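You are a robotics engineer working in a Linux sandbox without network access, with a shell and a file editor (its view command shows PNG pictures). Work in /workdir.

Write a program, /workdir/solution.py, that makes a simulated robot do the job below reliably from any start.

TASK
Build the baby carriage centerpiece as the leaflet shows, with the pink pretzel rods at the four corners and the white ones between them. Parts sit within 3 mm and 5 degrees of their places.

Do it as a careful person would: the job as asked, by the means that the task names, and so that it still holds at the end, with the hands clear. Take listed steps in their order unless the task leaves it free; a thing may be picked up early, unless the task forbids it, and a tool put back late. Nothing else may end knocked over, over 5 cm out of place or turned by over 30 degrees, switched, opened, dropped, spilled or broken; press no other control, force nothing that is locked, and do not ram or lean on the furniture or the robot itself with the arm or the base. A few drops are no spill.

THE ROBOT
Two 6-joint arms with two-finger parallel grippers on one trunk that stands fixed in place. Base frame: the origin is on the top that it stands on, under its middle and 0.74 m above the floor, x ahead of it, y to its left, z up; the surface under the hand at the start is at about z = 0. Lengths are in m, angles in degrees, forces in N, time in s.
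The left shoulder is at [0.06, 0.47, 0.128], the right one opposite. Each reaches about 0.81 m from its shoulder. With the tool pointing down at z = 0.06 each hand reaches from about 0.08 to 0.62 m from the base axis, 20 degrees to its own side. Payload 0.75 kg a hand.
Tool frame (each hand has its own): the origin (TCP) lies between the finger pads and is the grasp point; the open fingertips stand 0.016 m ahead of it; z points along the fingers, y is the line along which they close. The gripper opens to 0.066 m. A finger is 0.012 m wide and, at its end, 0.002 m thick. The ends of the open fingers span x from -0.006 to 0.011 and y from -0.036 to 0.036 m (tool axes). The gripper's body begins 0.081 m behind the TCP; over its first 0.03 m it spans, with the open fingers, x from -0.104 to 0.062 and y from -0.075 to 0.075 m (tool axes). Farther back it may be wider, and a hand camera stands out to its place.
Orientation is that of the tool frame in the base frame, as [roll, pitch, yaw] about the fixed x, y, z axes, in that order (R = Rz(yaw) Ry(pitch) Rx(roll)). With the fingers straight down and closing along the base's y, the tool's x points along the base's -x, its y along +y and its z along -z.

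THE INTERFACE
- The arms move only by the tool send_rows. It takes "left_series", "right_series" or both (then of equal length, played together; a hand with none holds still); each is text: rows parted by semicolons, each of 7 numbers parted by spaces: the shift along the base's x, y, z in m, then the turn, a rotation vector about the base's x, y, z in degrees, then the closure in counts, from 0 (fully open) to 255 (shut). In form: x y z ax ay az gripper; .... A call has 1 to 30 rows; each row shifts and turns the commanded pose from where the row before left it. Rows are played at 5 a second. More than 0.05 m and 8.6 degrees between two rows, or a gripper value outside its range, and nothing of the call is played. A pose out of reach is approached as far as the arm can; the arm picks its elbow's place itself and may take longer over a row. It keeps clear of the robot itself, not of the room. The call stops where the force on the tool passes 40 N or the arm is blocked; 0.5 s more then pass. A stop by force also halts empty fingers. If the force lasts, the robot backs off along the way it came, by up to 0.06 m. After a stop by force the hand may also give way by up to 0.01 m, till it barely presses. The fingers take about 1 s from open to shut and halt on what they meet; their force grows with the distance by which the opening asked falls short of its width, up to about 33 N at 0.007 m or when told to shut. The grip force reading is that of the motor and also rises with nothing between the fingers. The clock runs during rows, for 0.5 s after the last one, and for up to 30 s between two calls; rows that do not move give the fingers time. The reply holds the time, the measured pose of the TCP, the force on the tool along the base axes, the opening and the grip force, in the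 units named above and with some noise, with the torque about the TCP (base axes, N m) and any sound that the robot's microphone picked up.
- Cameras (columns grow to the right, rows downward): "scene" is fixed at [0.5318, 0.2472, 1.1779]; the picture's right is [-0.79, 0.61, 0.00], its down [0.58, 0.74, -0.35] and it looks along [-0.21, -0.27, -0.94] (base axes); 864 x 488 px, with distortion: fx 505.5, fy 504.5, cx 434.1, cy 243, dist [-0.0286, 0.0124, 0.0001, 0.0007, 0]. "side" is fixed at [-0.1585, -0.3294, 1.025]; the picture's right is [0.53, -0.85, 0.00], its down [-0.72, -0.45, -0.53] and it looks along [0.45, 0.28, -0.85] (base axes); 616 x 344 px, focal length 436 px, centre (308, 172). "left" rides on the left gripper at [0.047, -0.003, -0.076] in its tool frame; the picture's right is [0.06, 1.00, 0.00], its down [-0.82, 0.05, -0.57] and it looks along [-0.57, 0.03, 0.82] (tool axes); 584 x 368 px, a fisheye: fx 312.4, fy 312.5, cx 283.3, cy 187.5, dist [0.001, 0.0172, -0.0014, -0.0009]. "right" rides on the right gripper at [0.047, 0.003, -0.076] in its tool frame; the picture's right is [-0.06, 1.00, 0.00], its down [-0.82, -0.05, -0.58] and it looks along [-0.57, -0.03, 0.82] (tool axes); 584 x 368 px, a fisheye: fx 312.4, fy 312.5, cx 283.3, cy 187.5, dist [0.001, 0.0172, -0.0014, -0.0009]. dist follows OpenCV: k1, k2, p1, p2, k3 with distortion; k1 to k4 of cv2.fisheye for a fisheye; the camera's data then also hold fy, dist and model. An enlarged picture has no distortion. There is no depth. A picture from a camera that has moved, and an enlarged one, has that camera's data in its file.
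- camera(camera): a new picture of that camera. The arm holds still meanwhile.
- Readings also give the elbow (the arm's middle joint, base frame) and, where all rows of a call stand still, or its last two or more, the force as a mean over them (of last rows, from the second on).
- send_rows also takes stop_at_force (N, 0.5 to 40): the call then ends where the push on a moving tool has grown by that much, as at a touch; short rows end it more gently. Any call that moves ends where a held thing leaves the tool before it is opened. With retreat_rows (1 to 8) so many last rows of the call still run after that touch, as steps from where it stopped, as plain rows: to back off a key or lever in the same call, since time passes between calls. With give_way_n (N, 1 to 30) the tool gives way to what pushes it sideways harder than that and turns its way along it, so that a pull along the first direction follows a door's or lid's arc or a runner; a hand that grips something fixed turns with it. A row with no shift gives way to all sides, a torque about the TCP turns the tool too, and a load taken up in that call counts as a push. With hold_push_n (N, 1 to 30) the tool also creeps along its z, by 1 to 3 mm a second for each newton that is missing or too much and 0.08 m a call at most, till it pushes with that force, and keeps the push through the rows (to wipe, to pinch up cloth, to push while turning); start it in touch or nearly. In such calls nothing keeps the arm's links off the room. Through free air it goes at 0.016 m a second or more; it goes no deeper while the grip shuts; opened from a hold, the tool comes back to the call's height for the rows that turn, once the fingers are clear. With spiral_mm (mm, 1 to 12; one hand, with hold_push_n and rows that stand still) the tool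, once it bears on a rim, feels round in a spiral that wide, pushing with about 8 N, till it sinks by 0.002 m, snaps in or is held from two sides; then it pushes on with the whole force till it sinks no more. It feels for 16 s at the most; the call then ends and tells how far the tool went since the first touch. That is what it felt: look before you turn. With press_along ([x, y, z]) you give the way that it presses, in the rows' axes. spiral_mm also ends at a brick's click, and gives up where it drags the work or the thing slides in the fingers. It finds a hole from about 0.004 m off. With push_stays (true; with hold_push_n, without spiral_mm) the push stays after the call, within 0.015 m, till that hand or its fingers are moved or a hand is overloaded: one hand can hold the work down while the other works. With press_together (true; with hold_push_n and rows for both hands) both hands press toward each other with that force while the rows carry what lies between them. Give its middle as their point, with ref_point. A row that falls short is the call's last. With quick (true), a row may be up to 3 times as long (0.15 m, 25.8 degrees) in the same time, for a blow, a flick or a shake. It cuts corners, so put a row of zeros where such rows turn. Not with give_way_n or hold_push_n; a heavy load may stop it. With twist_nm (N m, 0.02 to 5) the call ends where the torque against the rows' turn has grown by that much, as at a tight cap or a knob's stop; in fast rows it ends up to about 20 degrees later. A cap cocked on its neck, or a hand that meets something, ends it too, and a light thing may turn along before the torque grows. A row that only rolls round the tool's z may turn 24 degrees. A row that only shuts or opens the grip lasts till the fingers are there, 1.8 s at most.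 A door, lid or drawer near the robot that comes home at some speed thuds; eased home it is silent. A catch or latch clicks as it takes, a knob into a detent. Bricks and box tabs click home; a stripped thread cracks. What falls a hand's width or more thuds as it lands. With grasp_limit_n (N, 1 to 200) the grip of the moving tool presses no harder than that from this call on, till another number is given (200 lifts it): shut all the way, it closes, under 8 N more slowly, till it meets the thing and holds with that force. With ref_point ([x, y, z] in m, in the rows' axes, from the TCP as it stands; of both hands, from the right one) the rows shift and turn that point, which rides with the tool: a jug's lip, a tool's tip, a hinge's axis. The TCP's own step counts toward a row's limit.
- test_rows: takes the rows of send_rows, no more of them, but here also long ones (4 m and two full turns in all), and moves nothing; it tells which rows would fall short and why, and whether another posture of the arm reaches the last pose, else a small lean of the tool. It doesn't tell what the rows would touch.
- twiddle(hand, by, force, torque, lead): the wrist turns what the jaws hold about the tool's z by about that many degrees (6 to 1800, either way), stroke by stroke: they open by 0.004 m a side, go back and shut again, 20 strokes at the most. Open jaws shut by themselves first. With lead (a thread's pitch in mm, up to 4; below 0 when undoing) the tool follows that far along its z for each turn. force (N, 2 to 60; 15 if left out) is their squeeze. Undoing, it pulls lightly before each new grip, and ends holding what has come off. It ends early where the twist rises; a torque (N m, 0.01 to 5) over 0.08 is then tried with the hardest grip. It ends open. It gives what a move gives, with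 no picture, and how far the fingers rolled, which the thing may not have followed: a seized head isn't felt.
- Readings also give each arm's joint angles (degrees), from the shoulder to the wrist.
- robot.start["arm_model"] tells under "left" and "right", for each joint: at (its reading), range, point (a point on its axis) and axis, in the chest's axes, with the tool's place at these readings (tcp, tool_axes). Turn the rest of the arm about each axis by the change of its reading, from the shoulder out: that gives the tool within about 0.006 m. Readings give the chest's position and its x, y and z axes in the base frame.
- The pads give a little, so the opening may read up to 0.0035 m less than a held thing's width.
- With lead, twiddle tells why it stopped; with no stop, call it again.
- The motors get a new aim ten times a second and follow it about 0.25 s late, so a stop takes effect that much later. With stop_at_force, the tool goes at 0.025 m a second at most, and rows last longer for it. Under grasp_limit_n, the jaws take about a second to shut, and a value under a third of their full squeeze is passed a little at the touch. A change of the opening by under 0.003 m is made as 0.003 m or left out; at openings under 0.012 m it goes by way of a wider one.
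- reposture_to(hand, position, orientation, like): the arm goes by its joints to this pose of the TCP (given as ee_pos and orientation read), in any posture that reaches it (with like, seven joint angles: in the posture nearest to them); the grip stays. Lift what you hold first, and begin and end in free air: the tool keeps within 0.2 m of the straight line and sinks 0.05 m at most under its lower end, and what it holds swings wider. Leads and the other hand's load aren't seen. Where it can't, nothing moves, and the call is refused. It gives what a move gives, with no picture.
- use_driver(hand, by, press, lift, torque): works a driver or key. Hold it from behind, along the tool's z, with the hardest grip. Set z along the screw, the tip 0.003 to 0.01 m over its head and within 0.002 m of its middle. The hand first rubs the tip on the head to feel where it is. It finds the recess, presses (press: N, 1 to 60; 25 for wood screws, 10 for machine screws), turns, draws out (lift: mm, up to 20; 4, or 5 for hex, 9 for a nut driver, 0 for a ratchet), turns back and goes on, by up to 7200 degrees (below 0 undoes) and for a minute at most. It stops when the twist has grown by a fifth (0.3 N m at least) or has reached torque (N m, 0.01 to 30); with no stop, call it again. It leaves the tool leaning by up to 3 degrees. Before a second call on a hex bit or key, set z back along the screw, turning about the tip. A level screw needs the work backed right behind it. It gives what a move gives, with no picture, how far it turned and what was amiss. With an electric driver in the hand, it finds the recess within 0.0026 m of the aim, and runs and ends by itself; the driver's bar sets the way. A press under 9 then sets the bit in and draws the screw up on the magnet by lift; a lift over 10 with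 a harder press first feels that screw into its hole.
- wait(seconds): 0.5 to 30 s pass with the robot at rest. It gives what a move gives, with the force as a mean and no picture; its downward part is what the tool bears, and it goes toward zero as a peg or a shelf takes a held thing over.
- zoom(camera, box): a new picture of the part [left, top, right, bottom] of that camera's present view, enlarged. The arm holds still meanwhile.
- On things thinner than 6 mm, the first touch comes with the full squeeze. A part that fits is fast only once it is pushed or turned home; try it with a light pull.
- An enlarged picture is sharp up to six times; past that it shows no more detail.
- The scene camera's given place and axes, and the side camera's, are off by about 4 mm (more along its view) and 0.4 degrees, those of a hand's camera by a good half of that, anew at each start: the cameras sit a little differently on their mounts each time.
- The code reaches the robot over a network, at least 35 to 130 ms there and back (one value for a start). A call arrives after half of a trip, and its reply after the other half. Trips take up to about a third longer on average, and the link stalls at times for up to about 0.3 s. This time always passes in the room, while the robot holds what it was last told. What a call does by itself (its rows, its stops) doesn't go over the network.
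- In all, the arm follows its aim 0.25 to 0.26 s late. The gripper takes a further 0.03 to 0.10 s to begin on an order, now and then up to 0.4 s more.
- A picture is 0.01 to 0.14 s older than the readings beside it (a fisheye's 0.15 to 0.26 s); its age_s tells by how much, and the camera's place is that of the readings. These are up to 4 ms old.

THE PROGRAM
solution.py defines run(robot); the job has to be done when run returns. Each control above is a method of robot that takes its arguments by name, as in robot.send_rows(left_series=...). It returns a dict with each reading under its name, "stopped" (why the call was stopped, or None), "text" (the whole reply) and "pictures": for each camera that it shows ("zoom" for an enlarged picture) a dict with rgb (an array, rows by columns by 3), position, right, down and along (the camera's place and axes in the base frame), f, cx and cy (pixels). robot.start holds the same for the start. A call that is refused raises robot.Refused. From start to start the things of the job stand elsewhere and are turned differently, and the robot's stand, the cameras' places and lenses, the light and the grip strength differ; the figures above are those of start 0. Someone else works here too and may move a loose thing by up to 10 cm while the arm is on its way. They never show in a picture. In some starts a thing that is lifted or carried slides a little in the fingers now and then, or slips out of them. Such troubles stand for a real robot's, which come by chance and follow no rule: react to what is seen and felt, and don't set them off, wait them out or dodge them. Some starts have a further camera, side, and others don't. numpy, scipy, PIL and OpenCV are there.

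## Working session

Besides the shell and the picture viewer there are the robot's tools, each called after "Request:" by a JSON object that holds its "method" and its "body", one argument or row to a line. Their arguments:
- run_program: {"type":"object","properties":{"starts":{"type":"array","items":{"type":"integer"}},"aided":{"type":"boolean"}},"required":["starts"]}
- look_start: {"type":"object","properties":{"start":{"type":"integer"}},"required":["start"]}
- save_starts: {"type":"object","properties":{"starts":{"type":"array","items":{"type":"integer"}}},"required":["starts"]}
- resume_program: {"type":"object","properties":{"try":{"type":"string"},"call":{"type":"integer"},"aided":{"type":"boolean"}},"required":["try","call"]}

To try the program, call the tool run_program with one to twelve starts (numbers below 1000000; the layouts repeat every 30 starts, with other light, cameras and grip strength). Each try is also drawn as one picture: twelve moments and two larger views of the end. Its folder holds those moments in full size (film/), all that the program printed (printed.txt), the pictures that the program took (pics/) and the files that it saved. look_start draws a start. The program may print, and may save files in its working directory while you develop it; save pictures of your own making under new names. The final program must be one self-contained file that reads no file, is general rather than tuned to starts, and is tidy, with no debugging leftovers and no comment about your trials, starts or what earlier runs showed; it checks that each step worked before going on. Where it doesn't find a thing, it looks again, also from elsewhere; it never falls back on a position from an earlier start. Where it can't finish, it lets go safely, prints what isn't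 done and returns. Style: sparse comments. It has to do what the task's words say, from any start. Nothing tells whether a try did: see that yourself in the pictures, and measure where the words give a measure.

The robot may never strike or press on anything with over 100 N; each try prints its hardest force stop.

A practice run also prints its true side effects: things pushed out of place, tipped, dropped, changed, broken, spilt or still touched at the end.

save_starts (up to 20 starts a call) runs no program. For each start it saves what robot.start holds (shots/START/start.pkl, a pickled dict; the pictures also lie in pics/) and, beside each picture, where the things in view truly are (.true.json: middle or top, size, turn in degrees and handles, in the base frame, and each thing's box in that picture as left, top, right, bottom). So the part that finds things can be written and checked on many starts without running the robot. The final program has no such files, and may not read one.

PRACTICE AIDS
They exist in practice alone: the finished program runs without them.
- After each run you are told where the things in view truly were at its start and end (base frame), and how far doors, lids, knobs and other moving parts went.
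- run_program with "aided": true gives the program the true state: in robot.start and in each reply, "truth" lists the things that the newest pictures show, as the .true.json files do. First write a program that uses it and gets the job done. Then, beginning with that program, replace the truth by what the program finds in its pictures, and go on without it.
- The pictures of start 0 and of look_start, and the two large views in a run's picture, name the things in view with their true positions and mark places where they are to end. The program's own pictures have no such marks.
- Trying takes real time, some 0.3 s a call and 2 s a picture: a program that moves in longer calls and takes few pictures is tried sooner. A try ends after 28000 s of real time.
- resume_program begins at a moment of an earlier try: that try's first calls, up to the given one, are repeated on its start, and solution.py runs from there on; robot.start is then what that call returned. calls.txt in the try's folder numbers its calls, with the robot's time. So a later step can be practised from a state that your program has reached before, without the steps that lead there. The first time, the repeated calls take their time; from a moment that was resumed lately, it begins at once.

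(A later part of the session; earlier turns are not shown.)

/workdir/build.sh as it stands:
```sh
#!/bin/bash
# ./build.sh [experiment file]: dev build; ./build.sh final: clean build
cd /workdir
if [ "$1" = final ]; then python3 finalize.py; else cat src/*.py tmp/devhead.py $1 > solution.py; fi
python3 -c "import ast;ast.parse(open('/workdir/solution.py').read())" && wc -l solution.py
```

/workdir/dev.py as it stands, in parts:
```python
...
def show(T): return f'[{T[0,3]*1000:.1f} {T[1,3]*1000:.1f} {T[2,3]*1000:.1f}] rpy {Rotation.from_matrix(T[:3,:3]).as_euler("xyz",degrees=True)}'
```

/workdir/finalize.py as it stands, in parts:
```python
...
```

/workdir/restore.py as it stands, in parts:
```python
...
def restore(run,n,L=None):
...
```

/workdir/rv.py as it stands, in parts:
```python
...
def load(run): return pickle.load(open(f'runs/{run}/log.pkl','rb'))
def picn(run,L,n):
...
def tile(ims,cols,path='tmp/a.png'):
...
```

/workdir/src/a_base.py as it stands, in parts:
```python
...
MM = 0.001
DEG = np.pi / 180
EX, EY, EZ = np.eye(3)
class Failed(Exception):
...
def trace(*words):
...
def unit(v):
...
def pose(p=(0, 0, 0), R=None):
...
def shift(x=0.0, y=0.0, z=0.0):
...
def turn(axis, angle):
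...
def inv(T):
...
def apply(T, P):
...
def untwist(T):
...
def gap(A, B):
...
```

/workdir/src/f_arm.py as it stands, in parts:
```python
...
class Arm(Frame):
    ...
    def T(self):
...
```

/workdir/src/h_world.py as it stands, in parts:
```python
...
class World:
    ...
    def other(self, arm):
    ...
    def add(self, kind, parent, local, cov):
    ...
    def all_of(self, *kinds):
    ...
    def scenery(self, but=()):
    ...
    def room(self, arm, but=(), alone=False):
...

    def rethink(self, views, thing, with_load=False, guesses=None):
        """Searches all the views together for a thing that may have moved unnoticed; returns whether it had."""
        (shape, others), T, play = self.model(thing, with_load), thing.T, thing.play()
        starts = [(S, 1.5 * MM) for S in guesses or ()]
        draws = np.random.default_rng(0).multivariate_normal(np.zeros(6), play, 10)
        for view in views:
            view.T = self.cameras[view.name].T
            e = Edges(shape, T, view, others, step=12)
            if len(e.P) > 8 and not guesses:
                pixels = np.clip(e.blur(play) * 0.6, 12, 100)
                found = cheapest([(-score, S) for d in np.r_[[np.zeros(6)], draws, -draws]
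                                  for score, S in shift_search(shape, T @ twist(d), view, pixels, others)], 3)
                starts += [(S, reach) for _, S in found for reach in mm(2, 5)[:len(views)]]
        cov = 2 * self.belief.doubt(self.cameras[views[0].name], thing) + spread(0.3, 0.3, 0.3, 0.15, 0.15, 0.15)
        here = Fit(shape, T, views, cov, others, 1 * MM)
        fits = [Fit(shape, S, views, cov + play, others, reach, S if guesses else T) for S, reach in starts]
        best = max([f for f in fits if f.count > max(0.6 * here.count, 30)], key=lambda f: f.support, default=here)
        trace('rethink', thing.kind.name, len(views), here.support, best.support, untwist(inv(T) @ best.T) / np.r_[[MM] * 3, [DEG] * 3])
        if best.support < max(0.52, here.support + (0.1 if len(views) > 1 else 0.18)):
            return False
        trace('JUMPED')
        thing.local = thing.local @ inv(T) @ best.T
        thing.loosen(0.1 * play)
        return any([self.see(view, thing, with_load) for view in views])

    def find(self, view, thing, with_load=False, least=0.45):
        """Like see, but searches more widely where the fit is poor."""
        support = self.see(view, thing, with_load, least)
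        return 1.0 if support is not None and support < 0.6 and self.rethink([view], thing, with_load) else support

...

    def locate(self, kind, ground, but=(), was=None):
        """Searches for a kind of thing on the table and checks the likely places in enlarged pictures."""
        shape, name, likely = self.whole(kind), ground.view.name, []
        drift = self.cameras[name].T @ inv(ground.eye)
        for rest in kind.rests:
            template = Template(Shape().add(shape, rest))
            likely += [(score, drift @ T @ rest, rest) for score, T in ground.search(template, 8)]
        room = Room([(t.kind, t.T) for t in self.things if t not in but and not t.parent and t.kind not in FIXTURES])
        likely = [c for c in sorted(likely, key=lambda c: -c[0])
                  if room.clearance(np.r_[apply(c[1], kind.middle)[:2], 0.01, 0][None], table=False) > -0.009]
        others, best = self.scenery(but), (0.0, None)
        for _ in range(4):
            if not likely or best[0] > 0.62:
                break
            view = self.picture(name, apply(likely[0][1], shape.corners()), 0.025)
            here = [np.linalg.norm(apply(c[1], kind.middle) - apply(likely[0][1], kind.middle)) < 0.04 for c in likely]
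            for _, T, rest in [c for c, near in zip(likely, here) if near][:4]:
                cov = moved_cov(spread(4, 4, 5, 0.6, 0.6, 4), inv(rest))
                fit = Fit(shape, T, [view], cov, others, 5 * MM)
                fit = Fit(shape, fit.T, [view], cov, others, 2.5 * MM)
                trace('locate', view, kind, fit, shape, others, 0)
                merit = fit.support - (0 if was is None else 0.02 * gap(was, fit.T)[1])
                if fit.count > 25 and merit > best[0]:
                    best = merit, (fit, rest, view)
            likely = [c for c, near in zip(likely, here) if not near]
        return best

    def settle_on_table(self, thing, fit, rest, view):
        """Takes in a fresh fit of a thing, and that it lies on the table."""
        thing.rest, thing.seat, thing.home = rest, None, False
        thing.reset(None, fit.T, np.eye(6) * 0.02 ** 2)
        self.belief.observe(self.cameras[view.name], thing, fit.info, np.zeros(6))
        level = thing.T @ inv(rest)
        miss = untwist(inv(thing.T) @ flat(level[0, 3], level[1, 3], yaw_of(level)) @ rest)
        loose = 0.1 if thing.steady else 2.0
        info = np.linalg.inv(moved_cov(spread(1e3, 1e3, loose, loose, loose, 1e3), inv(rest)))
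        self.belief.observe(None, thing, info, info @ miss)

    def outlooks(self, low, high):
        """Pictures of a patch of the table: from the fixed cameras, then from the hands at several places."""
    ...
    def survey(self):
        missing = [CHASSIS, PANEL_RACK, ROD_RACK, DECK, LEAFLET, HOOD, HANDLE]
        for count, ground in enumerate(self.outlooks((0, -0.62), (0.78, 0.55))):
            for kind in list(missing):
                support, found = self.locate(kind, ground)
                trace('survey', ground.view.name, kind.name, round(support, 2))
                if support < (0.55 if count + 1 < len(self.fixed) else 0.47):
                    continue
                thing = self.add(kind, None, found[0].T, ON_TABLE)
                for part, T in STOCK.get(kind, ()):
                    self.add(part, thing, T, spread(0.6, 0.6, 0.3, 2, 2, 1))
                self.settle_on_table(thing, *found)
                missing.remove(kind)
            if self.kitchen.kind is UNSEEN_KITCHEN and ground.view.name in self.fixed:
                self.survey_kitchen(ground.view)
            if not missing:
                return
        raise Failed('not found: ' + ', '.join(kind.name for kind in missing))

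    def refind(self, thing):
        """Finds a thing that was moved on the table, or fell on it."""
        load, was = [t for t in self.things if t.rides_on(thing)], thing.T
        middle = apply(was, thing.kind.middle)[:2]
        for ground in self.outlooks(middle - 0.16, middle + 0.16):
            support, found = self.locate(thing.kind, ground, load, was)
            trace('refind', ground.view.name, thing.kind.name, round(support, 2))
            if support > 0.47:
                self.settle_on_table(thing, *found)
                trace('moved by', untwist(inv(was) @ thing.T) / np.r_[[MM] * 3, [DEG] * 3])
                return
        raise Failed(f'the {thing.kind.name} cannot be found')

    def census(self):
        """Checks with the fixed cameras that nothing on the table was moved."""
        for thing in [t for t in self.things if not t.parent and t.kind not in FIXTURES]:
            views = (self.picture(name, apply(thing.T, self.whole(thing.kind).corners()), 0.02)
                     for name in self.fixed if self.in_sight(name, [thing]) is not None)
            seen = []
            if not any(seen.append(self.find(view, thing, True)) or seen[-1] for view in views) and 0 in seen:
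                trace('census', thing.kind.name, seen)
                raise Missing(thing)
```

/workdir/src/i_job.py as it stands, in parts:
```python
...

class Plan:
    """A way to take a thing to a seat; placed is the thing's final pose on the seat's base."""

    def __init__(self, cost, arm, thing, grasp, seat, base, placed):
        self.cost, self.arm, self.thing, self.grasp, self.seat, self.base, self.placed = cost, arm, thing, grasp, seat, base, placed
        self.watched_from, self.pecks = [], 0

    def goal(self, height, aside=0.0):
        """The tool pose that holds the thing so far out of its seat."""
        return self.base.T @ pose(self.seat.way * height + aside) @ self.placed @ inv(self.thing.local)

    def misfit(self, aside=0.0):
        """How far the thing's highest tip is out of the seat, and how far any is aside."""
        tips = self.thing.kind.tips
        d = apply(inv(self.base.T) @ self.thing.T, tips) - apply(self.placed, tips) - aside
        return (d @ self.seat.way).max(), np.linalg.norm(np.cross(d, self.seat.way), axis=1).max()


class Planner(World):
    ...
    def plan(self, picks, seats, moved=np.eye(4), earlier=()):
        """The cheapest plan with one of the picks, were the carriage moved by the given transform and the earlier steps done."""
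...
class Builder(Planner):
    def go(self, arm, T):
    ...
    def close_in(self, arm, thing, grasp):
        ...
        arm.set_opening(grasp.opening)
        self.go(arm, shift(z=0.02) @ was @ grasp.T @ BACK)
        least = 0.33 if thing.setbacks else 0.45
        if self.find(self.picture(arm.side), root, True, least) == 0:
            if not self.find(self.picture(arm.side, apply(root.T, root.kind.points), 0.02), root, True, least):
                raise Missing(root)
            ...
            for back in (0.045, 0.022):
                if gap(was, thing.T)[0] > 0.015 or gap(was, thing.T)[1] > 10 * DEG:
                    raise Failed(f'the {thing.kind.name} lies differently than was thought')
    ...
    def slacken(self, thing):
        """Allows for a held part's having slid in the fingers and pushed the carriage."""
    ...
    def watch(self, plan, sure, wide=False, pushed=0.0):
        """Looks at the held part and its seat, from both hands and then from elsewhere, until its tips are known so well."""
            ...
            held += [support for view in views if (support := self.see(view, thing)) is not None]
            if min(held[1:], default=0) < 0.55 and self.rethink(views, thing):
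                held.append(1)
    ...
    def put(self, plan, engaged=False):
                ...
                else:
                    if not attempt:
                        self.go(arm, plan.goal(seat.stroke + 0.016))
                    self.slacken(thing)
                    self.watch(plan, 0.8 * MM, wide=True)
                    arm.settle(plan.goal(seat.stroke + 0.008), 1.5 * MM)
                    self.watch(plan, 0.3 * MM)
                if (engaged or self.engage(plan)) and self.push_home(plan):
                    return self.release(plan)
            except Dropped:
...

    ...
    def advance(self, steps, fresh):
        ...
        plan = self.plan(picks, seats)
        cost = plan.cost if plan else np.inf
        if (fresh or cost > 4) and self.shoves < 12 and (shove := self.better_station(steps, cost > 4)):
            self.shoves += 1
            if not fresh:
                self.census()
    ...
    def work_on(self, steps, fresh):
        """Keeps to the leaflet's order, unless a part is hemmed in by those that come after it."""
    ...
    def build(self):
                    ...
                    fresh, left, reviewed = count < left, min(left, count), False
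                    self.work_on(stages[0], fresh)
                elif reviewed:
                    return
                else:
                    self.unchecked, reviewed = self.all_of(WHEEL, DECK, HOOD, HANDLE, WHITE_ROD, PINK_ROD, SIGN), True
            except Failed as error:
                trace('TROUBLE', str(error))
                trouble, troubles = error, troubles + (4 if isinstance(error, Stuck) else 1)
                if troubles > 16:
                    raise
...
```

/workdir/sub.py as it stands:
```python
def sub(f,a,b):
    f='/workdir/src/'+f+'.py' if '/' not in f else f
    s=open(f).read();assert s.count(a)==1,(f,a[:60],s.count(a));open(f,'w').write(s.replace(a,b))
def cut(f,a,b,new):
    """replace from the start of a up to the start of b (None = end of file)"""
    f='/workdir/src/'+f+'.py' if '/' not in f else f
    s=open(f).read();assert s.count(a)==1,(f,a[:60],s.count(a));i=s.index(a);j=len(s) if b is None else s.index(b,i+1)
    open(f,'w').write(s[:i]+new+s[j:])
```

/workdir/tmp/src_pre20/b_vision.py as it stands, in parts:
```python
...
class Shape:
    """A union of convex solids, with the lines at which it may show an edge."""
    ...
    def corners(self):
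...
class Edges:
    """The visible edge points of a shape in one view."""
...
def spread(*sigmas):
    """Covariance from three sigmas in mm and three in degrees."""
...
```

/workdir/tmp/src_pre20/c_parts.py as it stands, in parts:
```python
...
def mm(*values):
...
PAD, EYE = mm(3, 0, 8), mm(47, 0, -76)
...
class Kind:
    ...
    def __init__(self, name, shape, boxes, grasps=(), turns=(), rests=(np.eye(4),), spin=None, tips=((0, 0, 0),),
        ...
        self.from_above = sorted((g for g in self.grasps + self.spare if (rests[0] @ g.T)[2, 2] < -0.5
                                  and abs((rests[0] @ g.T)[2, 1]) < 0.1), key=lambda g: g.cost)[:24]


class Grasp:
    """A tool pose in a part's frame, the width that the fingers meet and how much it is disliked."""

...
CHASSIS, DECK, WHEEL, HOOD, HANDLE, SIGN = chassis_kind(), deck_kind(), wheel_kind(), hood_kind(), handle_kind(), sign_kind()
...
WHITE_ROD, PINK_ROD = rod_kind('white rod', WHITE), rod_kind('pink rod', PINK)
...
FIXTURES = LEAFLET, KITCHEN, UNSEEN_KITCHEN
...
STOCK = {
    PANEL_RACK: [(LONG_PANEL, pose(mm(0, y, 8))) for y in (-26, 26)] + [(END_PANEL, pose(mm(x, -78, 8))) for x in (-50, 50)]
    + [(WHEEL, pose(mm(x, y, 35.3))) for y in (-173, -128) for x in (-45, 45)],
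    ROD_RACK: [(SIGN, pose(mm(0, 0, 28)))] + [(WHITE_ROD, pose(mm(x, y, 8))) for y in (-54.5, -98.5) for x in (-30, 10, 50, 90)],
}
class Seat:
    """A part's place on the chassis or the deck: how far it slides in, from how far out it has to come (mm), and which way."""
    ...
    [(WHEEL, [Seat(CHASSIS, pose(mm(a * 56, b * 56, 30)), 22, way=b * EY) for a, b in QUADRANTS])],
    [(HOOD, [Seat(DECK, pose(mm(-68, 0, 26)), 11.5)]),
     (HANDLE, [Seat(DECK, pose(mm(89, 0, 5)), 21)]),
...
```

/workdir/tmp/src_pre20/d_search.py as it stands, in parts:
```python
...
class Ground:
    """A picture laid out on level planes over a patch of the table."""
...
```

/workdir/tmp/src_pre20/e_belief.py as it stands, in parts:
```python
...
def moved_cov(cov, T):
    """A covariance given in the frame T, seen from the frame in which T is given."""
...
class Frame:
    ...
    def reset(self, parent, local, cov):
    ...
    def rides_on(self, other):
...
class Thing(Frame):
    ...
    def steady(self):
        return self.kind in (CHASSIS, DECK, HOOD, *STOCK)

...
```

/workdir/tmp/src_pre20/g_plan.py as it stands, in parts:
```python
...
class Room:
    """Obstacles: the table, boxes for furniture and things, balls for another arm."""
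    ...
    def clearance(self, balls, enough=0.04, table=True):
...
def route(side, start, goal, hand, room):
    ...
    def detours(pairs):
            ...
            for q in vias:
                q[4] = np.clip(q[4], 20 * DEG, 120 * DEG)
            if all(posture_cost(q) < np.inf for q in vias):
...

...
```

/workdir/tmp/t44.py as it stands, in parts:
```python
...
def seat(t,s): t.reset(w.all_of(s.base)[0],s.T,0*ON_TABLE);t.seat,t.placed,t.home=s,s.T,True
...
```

```bash
cd /workdir; cat > tmp/e2.py <<'E'
from sub import *
sub('h_world','''    def rethink(self, views, thing, with_load=False, guesses=None):''','''    def rethink(self, views, thing, with_load=False, guesses=None, within=1.5 * MM):''')
sub('h_world',"starts = [(S, 1.5 * MM) for S in guesses or ()]","starts = [(S, within) for S in guesses or ()]")
sub('h_world','''    def find(self, view,''','''    def slipped(self, views, thing):
        """Searches for a held thing that has slid and swung between the pads; returns whether it had."""
        pad = thing.parent.T @ pose(PAD)
        down = unit(pad[2, :3] * (-1, 0, -1))
        guesses = [pad @ turn(EY, swung * DEG) @ pose(slid * MM * down) @ inv(pad) @ thing.T
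                   for slid in range(0, 40, 9) for swung in range(-36, 37, 12)]
        return self.rethink(views, thing) or self.rethink(views, thing, guesses=guesses, within=5 * MM)

    def find(self, view,''')
sub('i_job',"if min(held[1:], default=0) < 0.55 and self.rethink(views, thing):","if min(held[1:], default=0) < 0.55 and (self.slipped(views, thing) if max(held) < 0.55 else self.rethink(views, thing)):")
E
./py tmp/e2.py; awk '$1>=576 && $1<=600' runs/016_start16/trace.txt | cut -c1-150; cat > tmp/t54.py <<'E'
from restore import *
import time
def at(run,n,L=None):
    """world as believed just before the fits on call n, arms included"""
    L=L or load(run);f=[e[2] for e in L if e[0]=='fit' and e[1]<=n][-1]
    w=restore(run,n,L)
    for s,(q,off,width,cam) in f['arms'].items():
        a=w.arms[s];a.q,a.offset,a.width,a.camera.local=q,off,width,cam
        a.reset=None;w.belief.P[a.at,a.at]=np.eye(6)*(.1*DEG)**2;w.belief.P[a.camera.at,a.camera.at]=spread(.2,.2,.2,.05,.05,.05)
    return w,L
if __name__=='__main__':
    run='016_start16';w,L=at(run,582)
    Builder.build.__globals__['trace']=lambda what,*a: print(what,*a) if what!='fit' else 0
    ns=[e[1] for e in L if e[0]=='call' and e[2] in('camera','zoom') and 577<=e[1]<=582];print(ns,[(e[1],e[3].get('camera')) for e in L if e[0]=='call' and e[1] in ns])
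    views=[]
    for n in ns[-2:]:
        v=picn(run,L,n);v.name=[e[3]['camera'] for e in L if e[0]=='call' and e[1]==n][0];views.append(v)
    h=w.all_of(HOOD)[0];a=w.arms['right'];h.seat=None;h.reset(a,inv(a.T)@h.T,spread(1,.3,1,1,2,1));a.held=h
    t=time.time();print(w.slipped(views,h),time.time()-t)
    ims=[]
    for v in views:
        v.T=w.cameras[v.name].T;im=v.rgb[:,:,::-1].copy()
        for p in Edges(HOOD.shape,h.T,v,w.scenery([h]),5).uv: cv2.circle(im,tuple(int(x) for x in p),1,(255,0,0),-1)
        ims.append(im)
    tile(ims,2)
E
rm -f tmp/a.png; ./py tmp/t54.py
```

```text
576 1030s gripped hood 56.9 [ 0.28 -0.76  0.57  0.19  0.06  0.02]
577 1033s lifted 56.9
577 1033s vantage left [0.07 0.25 0.18] hidden 0.0 score 0.89
582 1047s rethink chassis 2 0.21 0.63 [-3.99 -8.71 -1.39  0.04  0.    5.51]
582 1047s JUMPED
582 1047s rethink hood 2 0.15 0.24 [ 4.34 -3.54 -8.13  0.21  8.   -0.09]
584 1047s rethink hood 1 0.5 0.72 [-3.37  0.22 -9.29  0.56 18.3   1.03]
584 1047s JUMPED
584 1047s TROUBLE the seat is out of the right arm's reach
584 1047s shove [0.26 0.03] 45.0 left deck [12.    4.18 12.   12.   12.   12.   12.   12.   12.   12.   12.  ] [ 0.01  2.61 12.   12.   12.   12.   12
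595 1079s close in deck 0.87 [  1.08   0.54 -44.5    0.02  -0.09  -0.01]
597 1081s close in deck 0.86 [  1.19   1.33 -20.68  -0.22  -0.03  -0.04]
[581, 582] [(581, 'left'), (582, 'right')]
rethink hood 2 0.14832200880662627 0.25998470701176407 [  9.89  -4.51 -14.28  -1.53 -16.07   0.9 ]
rethink hood 2 0.14832200880662627 0.3933389155848906 [  1.93  -1.01 -36.27  -1.73  -6.44   0.55]
False 5.631600618362427
```

View /workdir/tmp/a.png

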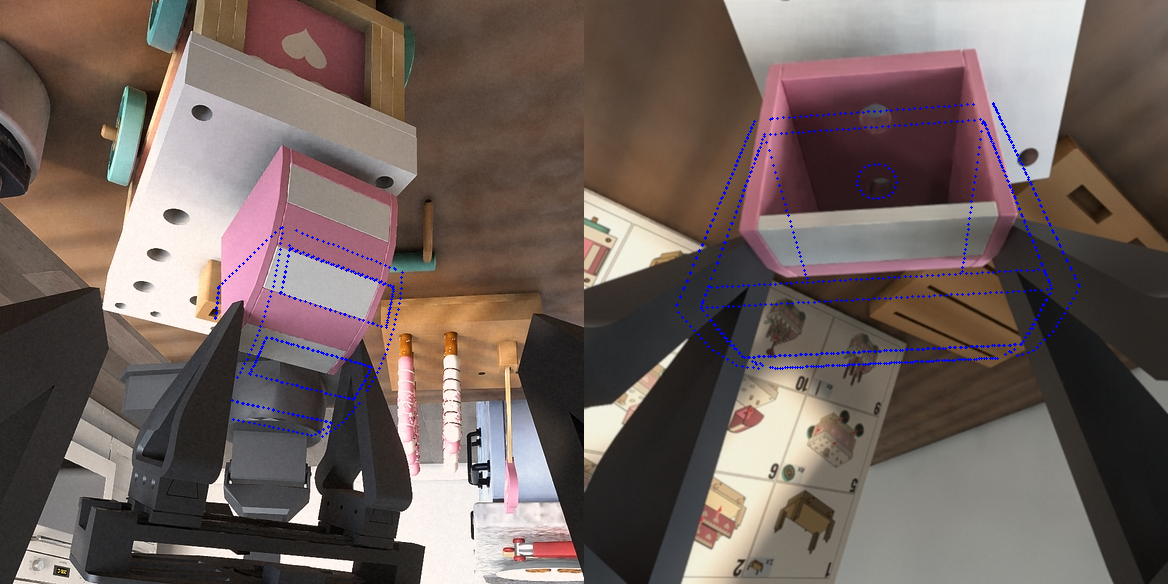

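```bash
cd /workdir; sed -i 's/t=time.time();print(w.slipped(views,h),time.time()-t)/t=time.time();print(w.slipped(views[1:],h),time.time()-t,[w.see(v,h) for v in views])/' tmp/t54.py; rm -f tmp/a.png; ./py tmp/t54.py
```

```text
[581, 582] [(581, 'left'), (582, 'right')]
rethink hood 1 0.14946768926927445 0.29301523392712225 [ 11.52  -3.08 -12.65   1.39 -16.1   -1.15]
rethink hood 1 0.14946768926927445 0.8924835390617184 [  3.99   0.22 -33.25   0.11 -11.5   -0.08]
JUMPED
True 2.958142042160034 [0.8970773590389153, 0.8920654177927607]
```

View /workdir/tmp/a.png

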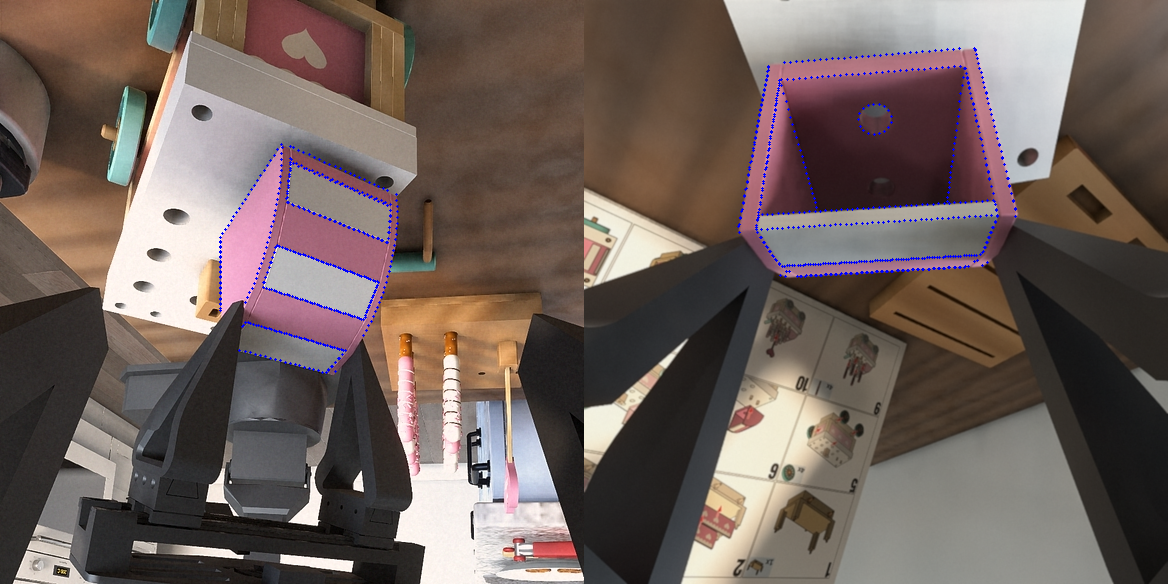

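```bash
cd /workdir; cat > tmp/e3.py <<'E'
from sub import *
sub('h_world',"        return self.rethink(views, thing) or self.rethink(views, thing, guesses=guesses, within=5 * MM)","        return any(self.rethink([view], thing, guesses=guesses, within=5 * MM) for view in views[::-1])")
sub('i_job',"if min(held[1:], default=0) < 0.55 and (self.slipped(views, thing) if max(held) < 0.55 else self.rethink(views, thing)):",
 "if min(held[1:], default=0) < 0.55 and (self.rethink(views, thing) or max(held) < 0.5 and self.slipped(views, thing)):")
sub('c_parts',"Seat(DECK, pose(mm(-68, 0, 26)), 11.5)","Seat(DECK, pose(mm(-68, 0, 26)), 11.5, 46)")
sub('i_job','''                    if not attempt:
                        self.go(arm, plan.goal(seat.stroke + 0.016))
                    self.slacken(thing)
                    self.watch(plan, 0.8 * MM, wide=True)
''','''                    if not attempt:
                        self.go(arm, plan.goal(seat.stroke + np.clip(seat.headroom, 0.016, 0.046)))
                    expected = plan.goal(0)
                    self.slacken(thing)
                    self.watch(plan, 0.8 * MM, wide=True)
                    if differ(expected, plan.goal(0)):
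                        raise Failed(f'the {thing.kind.name} or the carriage has shifted')
''')
sub('i_job',"                if gap(was, thing.T)[0] > 0.015 or gap(was, thing.T)[1] > 10 * DEG:","                if differ(was, thing.T):")
sub('i_job','''class Plan:
''','''def differ(A, B):
    """Whether a plan made for one pose no longer serves for the other."""
    distance, angle = gap(A, B)
    return distance > 0.015 or angle > 10 * DEG


class Plan:
''')
sub('i_job','''        cost = plan.cost if plan else np.inf
        if (fresh''','''        cost = plan.cost if plan else np.inf
        if cost > 4 and kind in (HOOD, HANDLE) and isinstance(things[0].parent, Arm):
            return False
        if (fresh''')
sub('i_job','''                    self.work_on(stages[0], fresh)
''','''                    held = [arm.held.kind for arm in self.arms.values() if arm.held]
                    begun = [steps[k:] for steps in stages for k, (kind, _) in enumerate(steps) if kind in held]
                    self.work_on((begun or stages)[0], fresh)
''')
sub('i_job',"self.all_of(WHEEL, DECK, HOOD, HANDLE, WHITE_ROD, PINK_ROD, SIGN), True","self.all_of(WHEEL, HOOD, HANDLE, WHITE_ROD, PINK_ROD, SIGN), True")
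sub('i_job',"if troubles > 16:","if troubles > 24:")
sub('i_job',"(4 if isinstance(error, Stuck) else 1)","(6 if isinstance(error, Stuck) else 1)")
sub('g_plan',"q[4] = np.clip(q[4], 20 * DEG, 120 * DEG)","q[4] = np.clip(q[4], 20 * DEG, 117 * DEG)")

# fallen things
sub('h_world',"    def locate(self, kind, ground, but=(), was=None):","    def locate(self, kind, ground, rests, but=(), was=None):")
sub('h_world',"        for rest in kind.rests:\n            template","        for rest in rests:\n            template")
sub('h_world',"support, found = self.locate(kind, ground)","support, found = self.locate(kind, ground, kind.rests)")
sub('h_world',"                cov = moved_cov(spread(4, 4, 5, 0.6, 0.6, 4), inv(rest))\n","                lean = 0.6 if kind.at_rest(rest) else 6\n                cov = moved_cov(spread(4, 4, 5, lean, lean, 4), pose(kind.middle, rest[:3, :3].T) if lean > 1 else inv(rest))\n")
sub('h_world','''                if room.clearance(np.r_[apply(c[1], kind.middle)[:2], 0.01, 0][None], table=False) > -0.009]''' [0:0]+"np.r_[apply(c[1], kind.middle)[:2], 0.01, 0][None]","np.r_[apply(c[1], kind.middle)[:2], 0.01 if kind.at_rest(c[2]) else apply(c[1], kind.middle)[2], 0][None]")
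sub('h_world',"        loose = 0.1 if thing.steady else 2.0\n","        loose = 8.0 if not thing.kind.at_rest(rest) else 0.1 if thing.steady else 2.0\n")
cut('h_world',"    def refind(self","    def census(",'''    def perches(self, thing):
        """Poses in which a thing that fell may have come to lie: leaning on something, or on top of it."""
        flat_down, hull = thing.kind.rests[0], thing.kind.shape.corners()
        leaning = [turn(axis, a * DEG) @ flat_down for axis in (EX, -EX, EY, -EY)[:1 if thing.kind is WHEEL else 4] for a in (15, 32, 50, 70, 88)]
        tops = {round((t.T[2, 3] + t.kind.boxes[0, 2, 1]), 2) for t in self.all_of(CHASSIS, DECK, *STOCK) if gap(t.T, thing.T)[0] < 0.25}
        return [shift(z=-apply(R, hull)[:, 2].min()) @ R for R in leaning] + [shift(z=z) @ flat_down for z in tops]

    def refind(self, thing):
        """Finds a thing that was moved on the table, or fell."""
        load, was = [t for t in self.things if t.rides_on(thing)], thing.T
        middle = apply(was, thing.kind.middle)[:2]
        for reach in (0.16, 0.34):
            for ground in self.outlooks(np.maximum(middle - reach, (-0.05, -0.62)), np.minimum(middle + reach, (0.75, 0.62))):
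                support, found = self.locate(thing.kind, ground, thing.kind.rests, load, was)
                if support < 0.55 and thing.kind not in (CHASSIS, *STOCK):
                    support, found = max((support, found), self.locate(thing.kind, ground, self.perches(thing), load), key=lambda f: f[0])
                trace('refind', ground.view.name, thing.kind.name, round(support, 2))
                if support > 0.47:
                    self.settle_on_table(thing, *found)
                    trace('moved by', untwist(inv(was) @ thing.T) / np.r_[[MM] * 3, [DEG] * 3])
                    return
        raise Failed(f'the {thing.kind.name} cannot be found')

''')
sub('c_parts','''                                  and abs((rests[0] @ g.T)[2, 1]) < 0.1), key=lambda g: g.cost)[:24]
''','''                                  and abs((rests[0] @ g.T)[2, 1]) < 0.1), key=lambda g: g.cost)[:24]

    def at_rest(self, T):
        return any(T is rest for rest in self.rests)
''')
E
./py tmp/e3.py; sed -n '/def locate/,/def outlooks/p' src/h_world.py; sed -n '/def corners/,/def cast/p' src/b_vision.py; cat dev.py state.py
```

```text
    def locate(self, kind, ground, rests, but=(), was=None):
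        """Searches for a kind of thing on the table and checks the likely places in enlarged pictures."""
        shape, name, likely = self.whole(kind), ground.view.name, []
        drift = self.cameras[name].T @ inv(ground.eye)
        for rest in rests:
            template = Template(Shape().add(shape, rest))
            likely += [(score, drift @ T @ rest, rest) for score, T in ground.search(template, 8)]
        room = Room([(t.kind, t.T) for t in self.things if t not in but and not t.parent and t.kind not in FIXTURES])
        likely = [c for c in sorted(likely, key=lambda c: -c[0])
                  if room.clearance(np.r_[apply(c[1], kind.middle)[:2], 0.01 if kind.at_rest(c[2]) else apply(c[1], kind.middle)[2], 0][None], table=False) > -0.009]
        others, best = self.scenery(but), (0.0, None)
        for _ in range(4):
            if not likely or best[0] > 0.62:
                break
            view = self.picture(name, apply(likely[0][1], shape.corners()), 0.025)
            here = [np.linalg.norm(apply(c[1], kind.middle) - apply(likely[0][1], kind.middle)) < 0.04 for c in likely]
            for _, T, rest in [c for c, near in zip(likely, here) if near][:4]:
                lean = 0.6 if kind.at_rest(rest) else 6
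                cov = moved_cov(spread(4, 4, 5, lean, lean, 4), pose(kind.middle, rest[:3, :3].T) if lean > 1 else inv(rest))
                fit = Fit(shape, T, [view], cov, others, 5 * MM)
                fit = Fit(shape, fit.T, [view], cov, others, 2.5 * MM)
                trace('locate', view, kind, fit, shape, others, 0)
                merit = fit.support - (0 if was is None else 0.02 * gap(was, fit.T)[1])
                if fit.count > 25 and merit > best[0]:
                    best = merit, (fit, rest, view)
            likely = [c for c, near in zip(likely, here) if not near]
        return best

    def settle_on_table(self, thing, fit, rest, view):
        """Takes in a fresh fit of a thing, and that it lies on the table."""
        thing.rest, thing.seat, thing.home = rest, None, False
        thing.reset(None, fit.T, np.eye(6) * 0.02 ** 2)
        self.belief.observe(self.cameras[view.name], thing, fit.info, np.zeros(6))
        level = thing.T @ inv(rest)
        miss = untwist(inv(thing.T) @ flat(level[0, 3], level[1, 3], yaw_of(level)) @ rest)
        loose = 8.0 if not thing.kind.at_rest(rest) else 0.1 if thing.steady else 2.0
        info = np.linalg.inv(moved_cov(spread(1e3, 1e3, loose, loose, loose, 1e3), inv(rest)))
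        self.belief.observe(None, thing, info, info @ miss)

    def outlooks(self, low, high):
    def corners(self):
        pts = [c for _, _, _, c in self.hulls]
        for a, b, r, e, _ in self.tubes:
            pad = max(r, e) * np.sqrt(np.maximum(1 - unit(b - a) ** 2, 0))
            pts.append([a - pad, a + pad, b - pad, b + pad])
        return np.concatenate(pts)

    @cached_property
    def bounds(self):
        c = self.corners()
        middle = (c.min(0) + c.max(0)) / 2
        return middle, np.linalg.norm(c.max(0) - middle)

    def cast(self, eye, D):
import sys, json, glob, pickle, os
sys.path.insert(0,'/workdir')
import plt
from PIL import Image
def load_src(files=None):
    fs=sorted(glob.glob('/workdir/src/*.py')) if files is None else [glob.glob(f'/workdir/src/{f}_*.py')[0] for f in files]
    g={}
    for f in fs: exec(compile(open(f).read(),f,'exec'),g)
    return g
globals().update({k:v for k,v in load_src().items() if not k.startswith('__')})
np.set_printoptions(precision=2,suppress=True,linewidth=220)
def lv(path):
    path=path.replace('.png','')
    d=json.load(open(path+'.json'));d['rgb']=np.array(Image.open(path+'.png').convert('RGB'))
    return View(d)
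def pic(run,n): return lv(glob.glob(f'/workdir/runs/{run}/pics/{n:03d}_*.png')[0])
def draw(view,things,scale=1.0,others=(),step=4,crop=None):
    im=cv2.resize(view.rgb[:,:,::-1].copy(),None,fx=scale,fy=scale,interpolation=cv2.INTER_CUBIC)
    for k,(sh,T) in enumerate(things):
        if not (sh.lines or sh.outlines): continue
        e=Edges(sh,T,view,[t for j,t in enumerate(things) if j!=k]+list(others),step=step/scale)
        for p in e.uv: cv2.circle(im,tuple(int(v) for v in ((p+0.5)*scale-0.5)*16),14,[(255,0,0),(0,200,0),(0,0,255),(255,0,255),(0,255,255)][k%5],-1,cv2.LINE_AA,4)
    if crop: im=im[int(crop[1]*scale):int(crop[3]*scale),int(crop[0]*scale):int(crop[2]*scale)]
    return im
def back(view,uv,z=None,plane=None):
    xy=(np.atleast_2d(uv)-view.centre)/view.focal
    D=np.c_[xy,np.ones(len(xy))]@view.T[:3,:3].T;o=view.T[:3,3]
    n,d=(EZ,z) if plane is None else plane
    return o+D*((d-o@n)/(D@n))[:,None]
def rectify(view,T,x,y,res):
    X,Y=np.meshgrid(np.arange(x[0],x[1],res),np.arange(y[1],y[0],-res))
    uv=view.pixels(apply(T,np.c_[X.ravel(),Y.ravel(),np.zeros(X.size)])).reshape(X.shape+(2,)).astype(np.float32)
    return cv2.remap(view.rgb[:,:,::-1].copy(),uv,None,cv2.INTER_CUBIC)
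def grid(im,x,y,res,step=0.01):
    im=im.copy();ov=im.copy()
    for v in np.arange(np.ceil(x[0]/step),x[1]/step):
        u=int(round((v*step-x[0])/res));cv2.line(ov,(u,0),(u,im.shape[0]),(255,0,0));cv2.putText(im,f'{v*step*1000:.0f}',(u+1,10),0,0.33,(0,255,255))
    for v in np.arange(np.ceil(y[0]/step),y[1]/step):
        u=int(round((y[1]-v*step)/res));cv2.line(ov,(0,u),(im.shape[1],u),(255,0,0));cv2.putText(im,f'{v*step*1000:.0f}',(0,u-1),0,0.33,(0,255,255))
    return cv2.addWeighted(im,0.75,ov,0.25,0)
def show(T): return f'[{T[0,3]*1000:.1f} {T[1,3]*1000:.1f} {T[2,3]*1000:.1f}] rpy {Rotation.from_matrix(T[:3,:3]).as_euler("xyz",degrees=True)}'
from rv import *
class Fake:
    class Refused(Exception): pass
    def __init__(s,n): s.start=pickle.load(open(f'shots/{n}/start.pkl','rb'))
def ortho(T):
    T=T.astype(float);u,_,vt=np.linalg.svd(T[:3,:3]);T[:3,:3]=u@vt;return T
def state(run,L,ns,kind,held=True):
    """world as it was just before the first fit of that kind in picture ns[0]; views ns"""
    w=Builder(Fake(0));w.things=[]
    f=[e[2] for e in L if e[0]=='fit' and e[1]==ns[0] and e[2]['kind']==kind][0]
    for nm,T in f['things']: w.add(KINDS[nm],None,ortho(T),spread(.3,.3,.3,.2,.2,.2))
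    for s,a in f['arms'].items(): w.arms[s].q,w.arms[s].offset,w.arms[s].width=a[:3]
    views=[]
    for n in ns:
        g=[e[2] for e in L if e[0]=='fit' and e[1]==n][-1];v=picn(run,L,n);v.name=g['cam'];v.T=g['camT']
        w.cameras[v.name]=Frame(w.belief,None,v.T,spread(.1,.1,.1,.02,.02,.02));views.append(v)
    t=w.things[f['idx']]
    if held:
        arm=min(w.arms.values(),key=lambda a:a.width);t.reset(arm,inv(arm.T)@t.T,spread(.3,.3,.3,.2,.2,.2));w.belief.P[arm.at,arm.at]*=1e-4
    return w,t,views
def tr(what,*a):
    if what not in('fit','locate','log'): print('  ',what,*[round(x,2) if isinstance(x,float) else x for x in a])
Builder.build.__globals__['trace']=tr
```

```bash
cd /workdir; cat > tmp/e4.py <<'E'
from sub import *
cut('h_world',"        room = Room([(t.kind, t.T) for t in self.things if t not in but and not t.parent and","        others, best = self.scenery(but)",'''        known = [t for t in self.things if t not in but and t.kind not in FIXTURES]
        room, middles = Room([(t.kind, t.T) for t in known if not t.parent]), [apply(t.T, t.kind.middle) for t in known]

        def vacant(T, rest):
            middle = apply(T, kind.middle)
            foot = np.r_[middle[:2], 0.01 if kind.at_rest(rest) else middle[2], 0]
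            return room.clearance(foot[None], table=False) > -0.009 and all(np.linalg.norm(middle - m) > 0.02 for m in middles)

        likely = [c for c in sorted(likely, key=lambda c: -c[0]) if vacant(*c[1:])]
''')
sub('h_world',"loose = 8.0 if not thing.kind.at_rest(rest) else 0.1 if thing.steady else 2.0","loose = 0.1 if thing.steady else 2.0 if thing.kind.at_rest(rest) else 8.0")
sub('e_belief',"return self.kind in (CHASSIS, DECK, HOOD, *STOCK)","return self.kind in (CHASSIS, DECK, HOOD, *STOCK) and self.kind.at_rest(self.rest)")
cut('h_world',"        flat_down, hull =","    def refind(",'''        kind = thing.kind
        leaning = [turn(axis, a * DEG) @ kind.rests[0] for axis in (EX, -EX, EY, -EY)[:1 if kind is WHEEL else 4] for a in (15, 32, 50, 70, 88)]
        tops = {round(t.T[2, 3] + t.kind.boxes[0, 2, 1], 3) for t in self.all_of(CHASSIS, DECK, *STOCK) if gap(t.T, thing.T)[0] < 0.25}
        return ([shift(z=-Shape().add(kind.shape, R).corners()[:, 2].min()) @ R for R in leaning]
                + [shift(z=z) @ kind.rests[0] for z in tops])

''')
E
./py tmp/e4.py; cat > tmp/t55.py <<'E'
import sys; sys.path.insert(0,'tmp')
from t54 import *
run='016_start35';L=load(run)
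for whole,zoom in((791,792),(796,797)):
    w,_=at(run,774,L)
    loc=[e[2] for e in L if e[0]=='locate' and e[1]==zoom][0];cam=loc['cam']
    for s,(q,off,width,c) in loc['arms'].items(): a=w.arms[s];a.q,a.offset,a.width,a.camera.local=q,off,width,c
    if cam in w.fixed: w.cameras[cam].parent.local=loc['camT']
    Builder.build.__globals__['trace']=lambda what,*a: print(what,a[2].support,a[2].count,show(a[2].T)) if what=='locate' else 0
    t=min(w.all_of(WHEEL),key=lambda t:t.T[1,3]);m=t.T[:2,3]
    def P(n):
        v=picn(run,L,n);v.name=cam;v.T=loc['camT'];return v
    w.picture=lambda *a:P(zoom)
    t0=time.time();s,f=w.locate(WHEEL,Ground(P(whole),m-.16,m+.16),w.perches(t),[t]);print(s,time.time()-t0,show(f[0].T),f[0].T[:3,1])
E
./py tmp/t55.py
```

```text
locate 0.818840425794017 299 [310.4 71.8 44.3] rpy [ 158.7    -2.07 -116.29]
locate 0.822088451357162 299 [310.6 71.7 43.4] rpy [ 158.09  -12.62 -112.13]
locate 0.8204546783152009 298 [310.5 71.7 43.7] rpy [ 157.6    17.39 -124.19]
locate 0.27139376476948707 229 [312.9 69.8 20.2] rpy [115.23  -3.62  52.41]
0.822088451357162 1.4166569709777832 [310.6 71.7 43.4] rpy [ 158.09  -12.62 -112.13] [-0.83  0.43  0.36]
locate 0.32722841930735824 317 [316.3 75.6 26.6] rpy [ 150.5    -2.84 -107.01]
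locate 0.3215544558169082 314 [316.8 77.6 30.6] rpy [ 155.58   -4.79 -106.42]
locate 0.20750302958773365 179 [299.9 81.3 31.1] rpy [177.62  -0.13 -80.18]
locate 0.25134602086285157 230 [323.6 87.4 32.3] rpy [-175.23   -0.51  -72.99]
locate 0.25846790251704277 33 [365.3 101.0 30.7] rpy [-179.41    0.01  121.6 ]
locate 0.0 0 [291.2 -35.6 27.9] rpy [160.   0.  81.]
locate 0.14674326069803448 593 [298.6 193.8 137.7] rpy [ 89.24   4.48 -81.59]
locate 0.15139465913319772 648 [302.5 185.7 136.8] rpy [ 94.01   8.66 140.57]
locate 0.1590954109784848 632 [301.8 187.2 137.1] rpy [84.12  1.69 21.54]
locate 0.18078370094456575 562 [289.9 177.0 127.6] rpy [  88.28  -12.5  -169.2 ]
0.32722841930735824 1.9739162921905518 [316.3 75.6 26.6] rpy [ 150.5    -2.84 -107.01] [-0.83  0.28  0.49]
```

```bash
cd /workdir; (./py tmp/fake.py 13 18 5 3 16 > tmp/f1.txt 2>&1 &  ./py tmp/fake.py 2 7 8 14 19 > tmp/f2.txt 2>&1; wait); cat tmp/f1.txt tmp/f2.txt | cut -c1-420
```

```text
13 70s ll0.0 ll0.7 el0.0 el0.1 dr0.0 <l deck 0.31,0.03,-117> wl0.7 wl1.1 <l deck 0.28,0.01,63> wl0.7 wl1.3 <r deck 0.18,-0.03,-135> hr0.1 [detour hand inf 3.0] hr1.2 wr0.1 wr0.1 wr0.1 wr0.1 pr0.1 pr0.2 pr0.4 pr1.3 sr0.2 parked
18 76s <l chas 0.24,-0.00,45> ll0.0 ll0.3 el0.0 el0.1 dr0.0 <r deck 0.28,-0.00,63> wl0.6 wl1.0 <r deck 0.28,-0.00,-99> wl0.7 wl1.3 <l deck 0.20,-0.00,-171> hr0.0 hr3.1 wr0.1 wr0.2 wr0.7 wr0.7 pr0.1 pr0.6 pr1.0 pr1.3 sr1.2 parked
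5 46s <l chas 0.22,0.01,45> ll0.0 ll0.1 el0.0 el0.1 dr0.0 <l deck 0.29,0.03,63> wl0.7 wl2.2 <l deck 0.34,0.02,-117> wl0.7 wl0.7 <l deck 0.19,-0.01,27> hr0.1 hr3.4 wr0.1 wr0.1 wr0.3 wr0.4 pr0.1 pr0.2 pr0.4 pr1.4 sr0.4 parked
3 54s <l chas 0.24,-0.00,-135> ll0.0 ll0.3 el0.0 el0.1 dr0.0 <r deck 0.28,-0.00,-99> wl0.7 wl1.0 <r deck 0.28,-0.00,81> wl0.7 wl1.0 <l deck 0.18,-0.03,27> hr0.0 hr1.1 wr0.1 wr0.1 wr0.5 wr0.6 pr0.2 pr0.3 pr0.4 pr1.0 sr0.3 parked
16 95s <l chas 0.24,-0.00,45> ll0.0 ll0.3 el0.0 el0.1 dr0.0 <r deck 0.28,-0.00,63> wl0.6 wl1.0 <r deck 0.28,-0.00,-99> wl0.7 wl1.1 <r deck 0.22,-0.03,27> hr0.1 hr3.7 wr0.1 wr0.1 wr0.1 wr0.2 pr0.1 pr0.2 pr0.3 pr0.8 sr0.3 parked
2 72s ll0.0 ll0.8 el0.0 el0.4 dr0.0 wl0.8 wl1.5 <r deck 0.28,-0.00,81> wl0.7 wl1.0 <r deck 0.22,-0.03,-153> hr0.1 <r deck 0.22,-0.03,-171> hr2.5 wr0.1 wr0.1 wr0.1 wr0.3 pr0.1 pr0.1 pr0.2 pr0.9 sr0.8 parked
7 63s <l chas 0.24,-0.00,-135> ll0.0 ll0.3 el0.0 el0.1 dr0.0 <l deck 0.32,-0.00,-117> wl0.7 wl1.2 <r deck 0.32,-0.00,45> wl1.0 wl3.1 <r deck 0.22,-0.03,-153> hr0.1 hr1.2 wr0.1 wr0.1 wr0.1 wr0.2 pr0.1 pr0.3 pr0.4 pr1.2 sr0.3 parked
8 61s <l chas 0.24,-0.00,45> ll0.0 ll0.3 el0.0 el0.1 dr0.0 <r deck 0.28,-0.00,63> wl0.6 wl1.0 <r deck 0.28,-0.00,-99> wl0.7 wl1.1 <l deck 0.20,-0.00,45> hr0.3 <r deck 0.22,-0.03,27> hr3.1 wr0.1 wr0.1 wr0.1 wr0.2 pr0.1 pr0.2 pr0.3 pr0.8 sr0.3 parked
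14 85s <l chas 0.24,-0.00,45> ll0.0 ll0.3 el0.0 el0.1 dr0.0 <r deck 0.28,-0.00,63> wl0.6 wl1.0 <r deck 0.28,-0.00,-99> wl0.7 wl1.1 <l deck 0.24,-0.00,9> hr0.4 hr3.8 wr0.1 wr0.1 wr0.7 wr0.7 pr0.3 pr0.7 pr0.8 pr1.1 sr1.2 parked
19 73s <l chas 0.23,-0.00,45> ll0.0 ll0.2 el0.0 el0.1 dr0.0 <l deck 0.29,0.04,63> wl0.8 wl1.3 <l deck 0.23,-0.00,-171> wl1.6 wl2.5 <r deck 0.21,-0.03,45> hr0.1 hr3.6 wr0.1 wr0.1 wr0.1 wr0.2 pr0.1 pr0.2 pr0.6 pr1.1 sr0.2 parked
```

```bash
cd /workdir; ./build.sh tmp/x_job.py; cp -r src tmp/src_020; nohup sh -c 'while true; do echo $(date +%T) $(free -m | awk "/Mem/{print \$3,\$7}") $(ps -eo rss,comm --sort=-rss | head -4 | tail -3 | awk "{printf \"%d \",\$1/1024}"); sleep 60; done' > tmp/mem.txt 2>&1 &
```

```text
2482 solution.py
```

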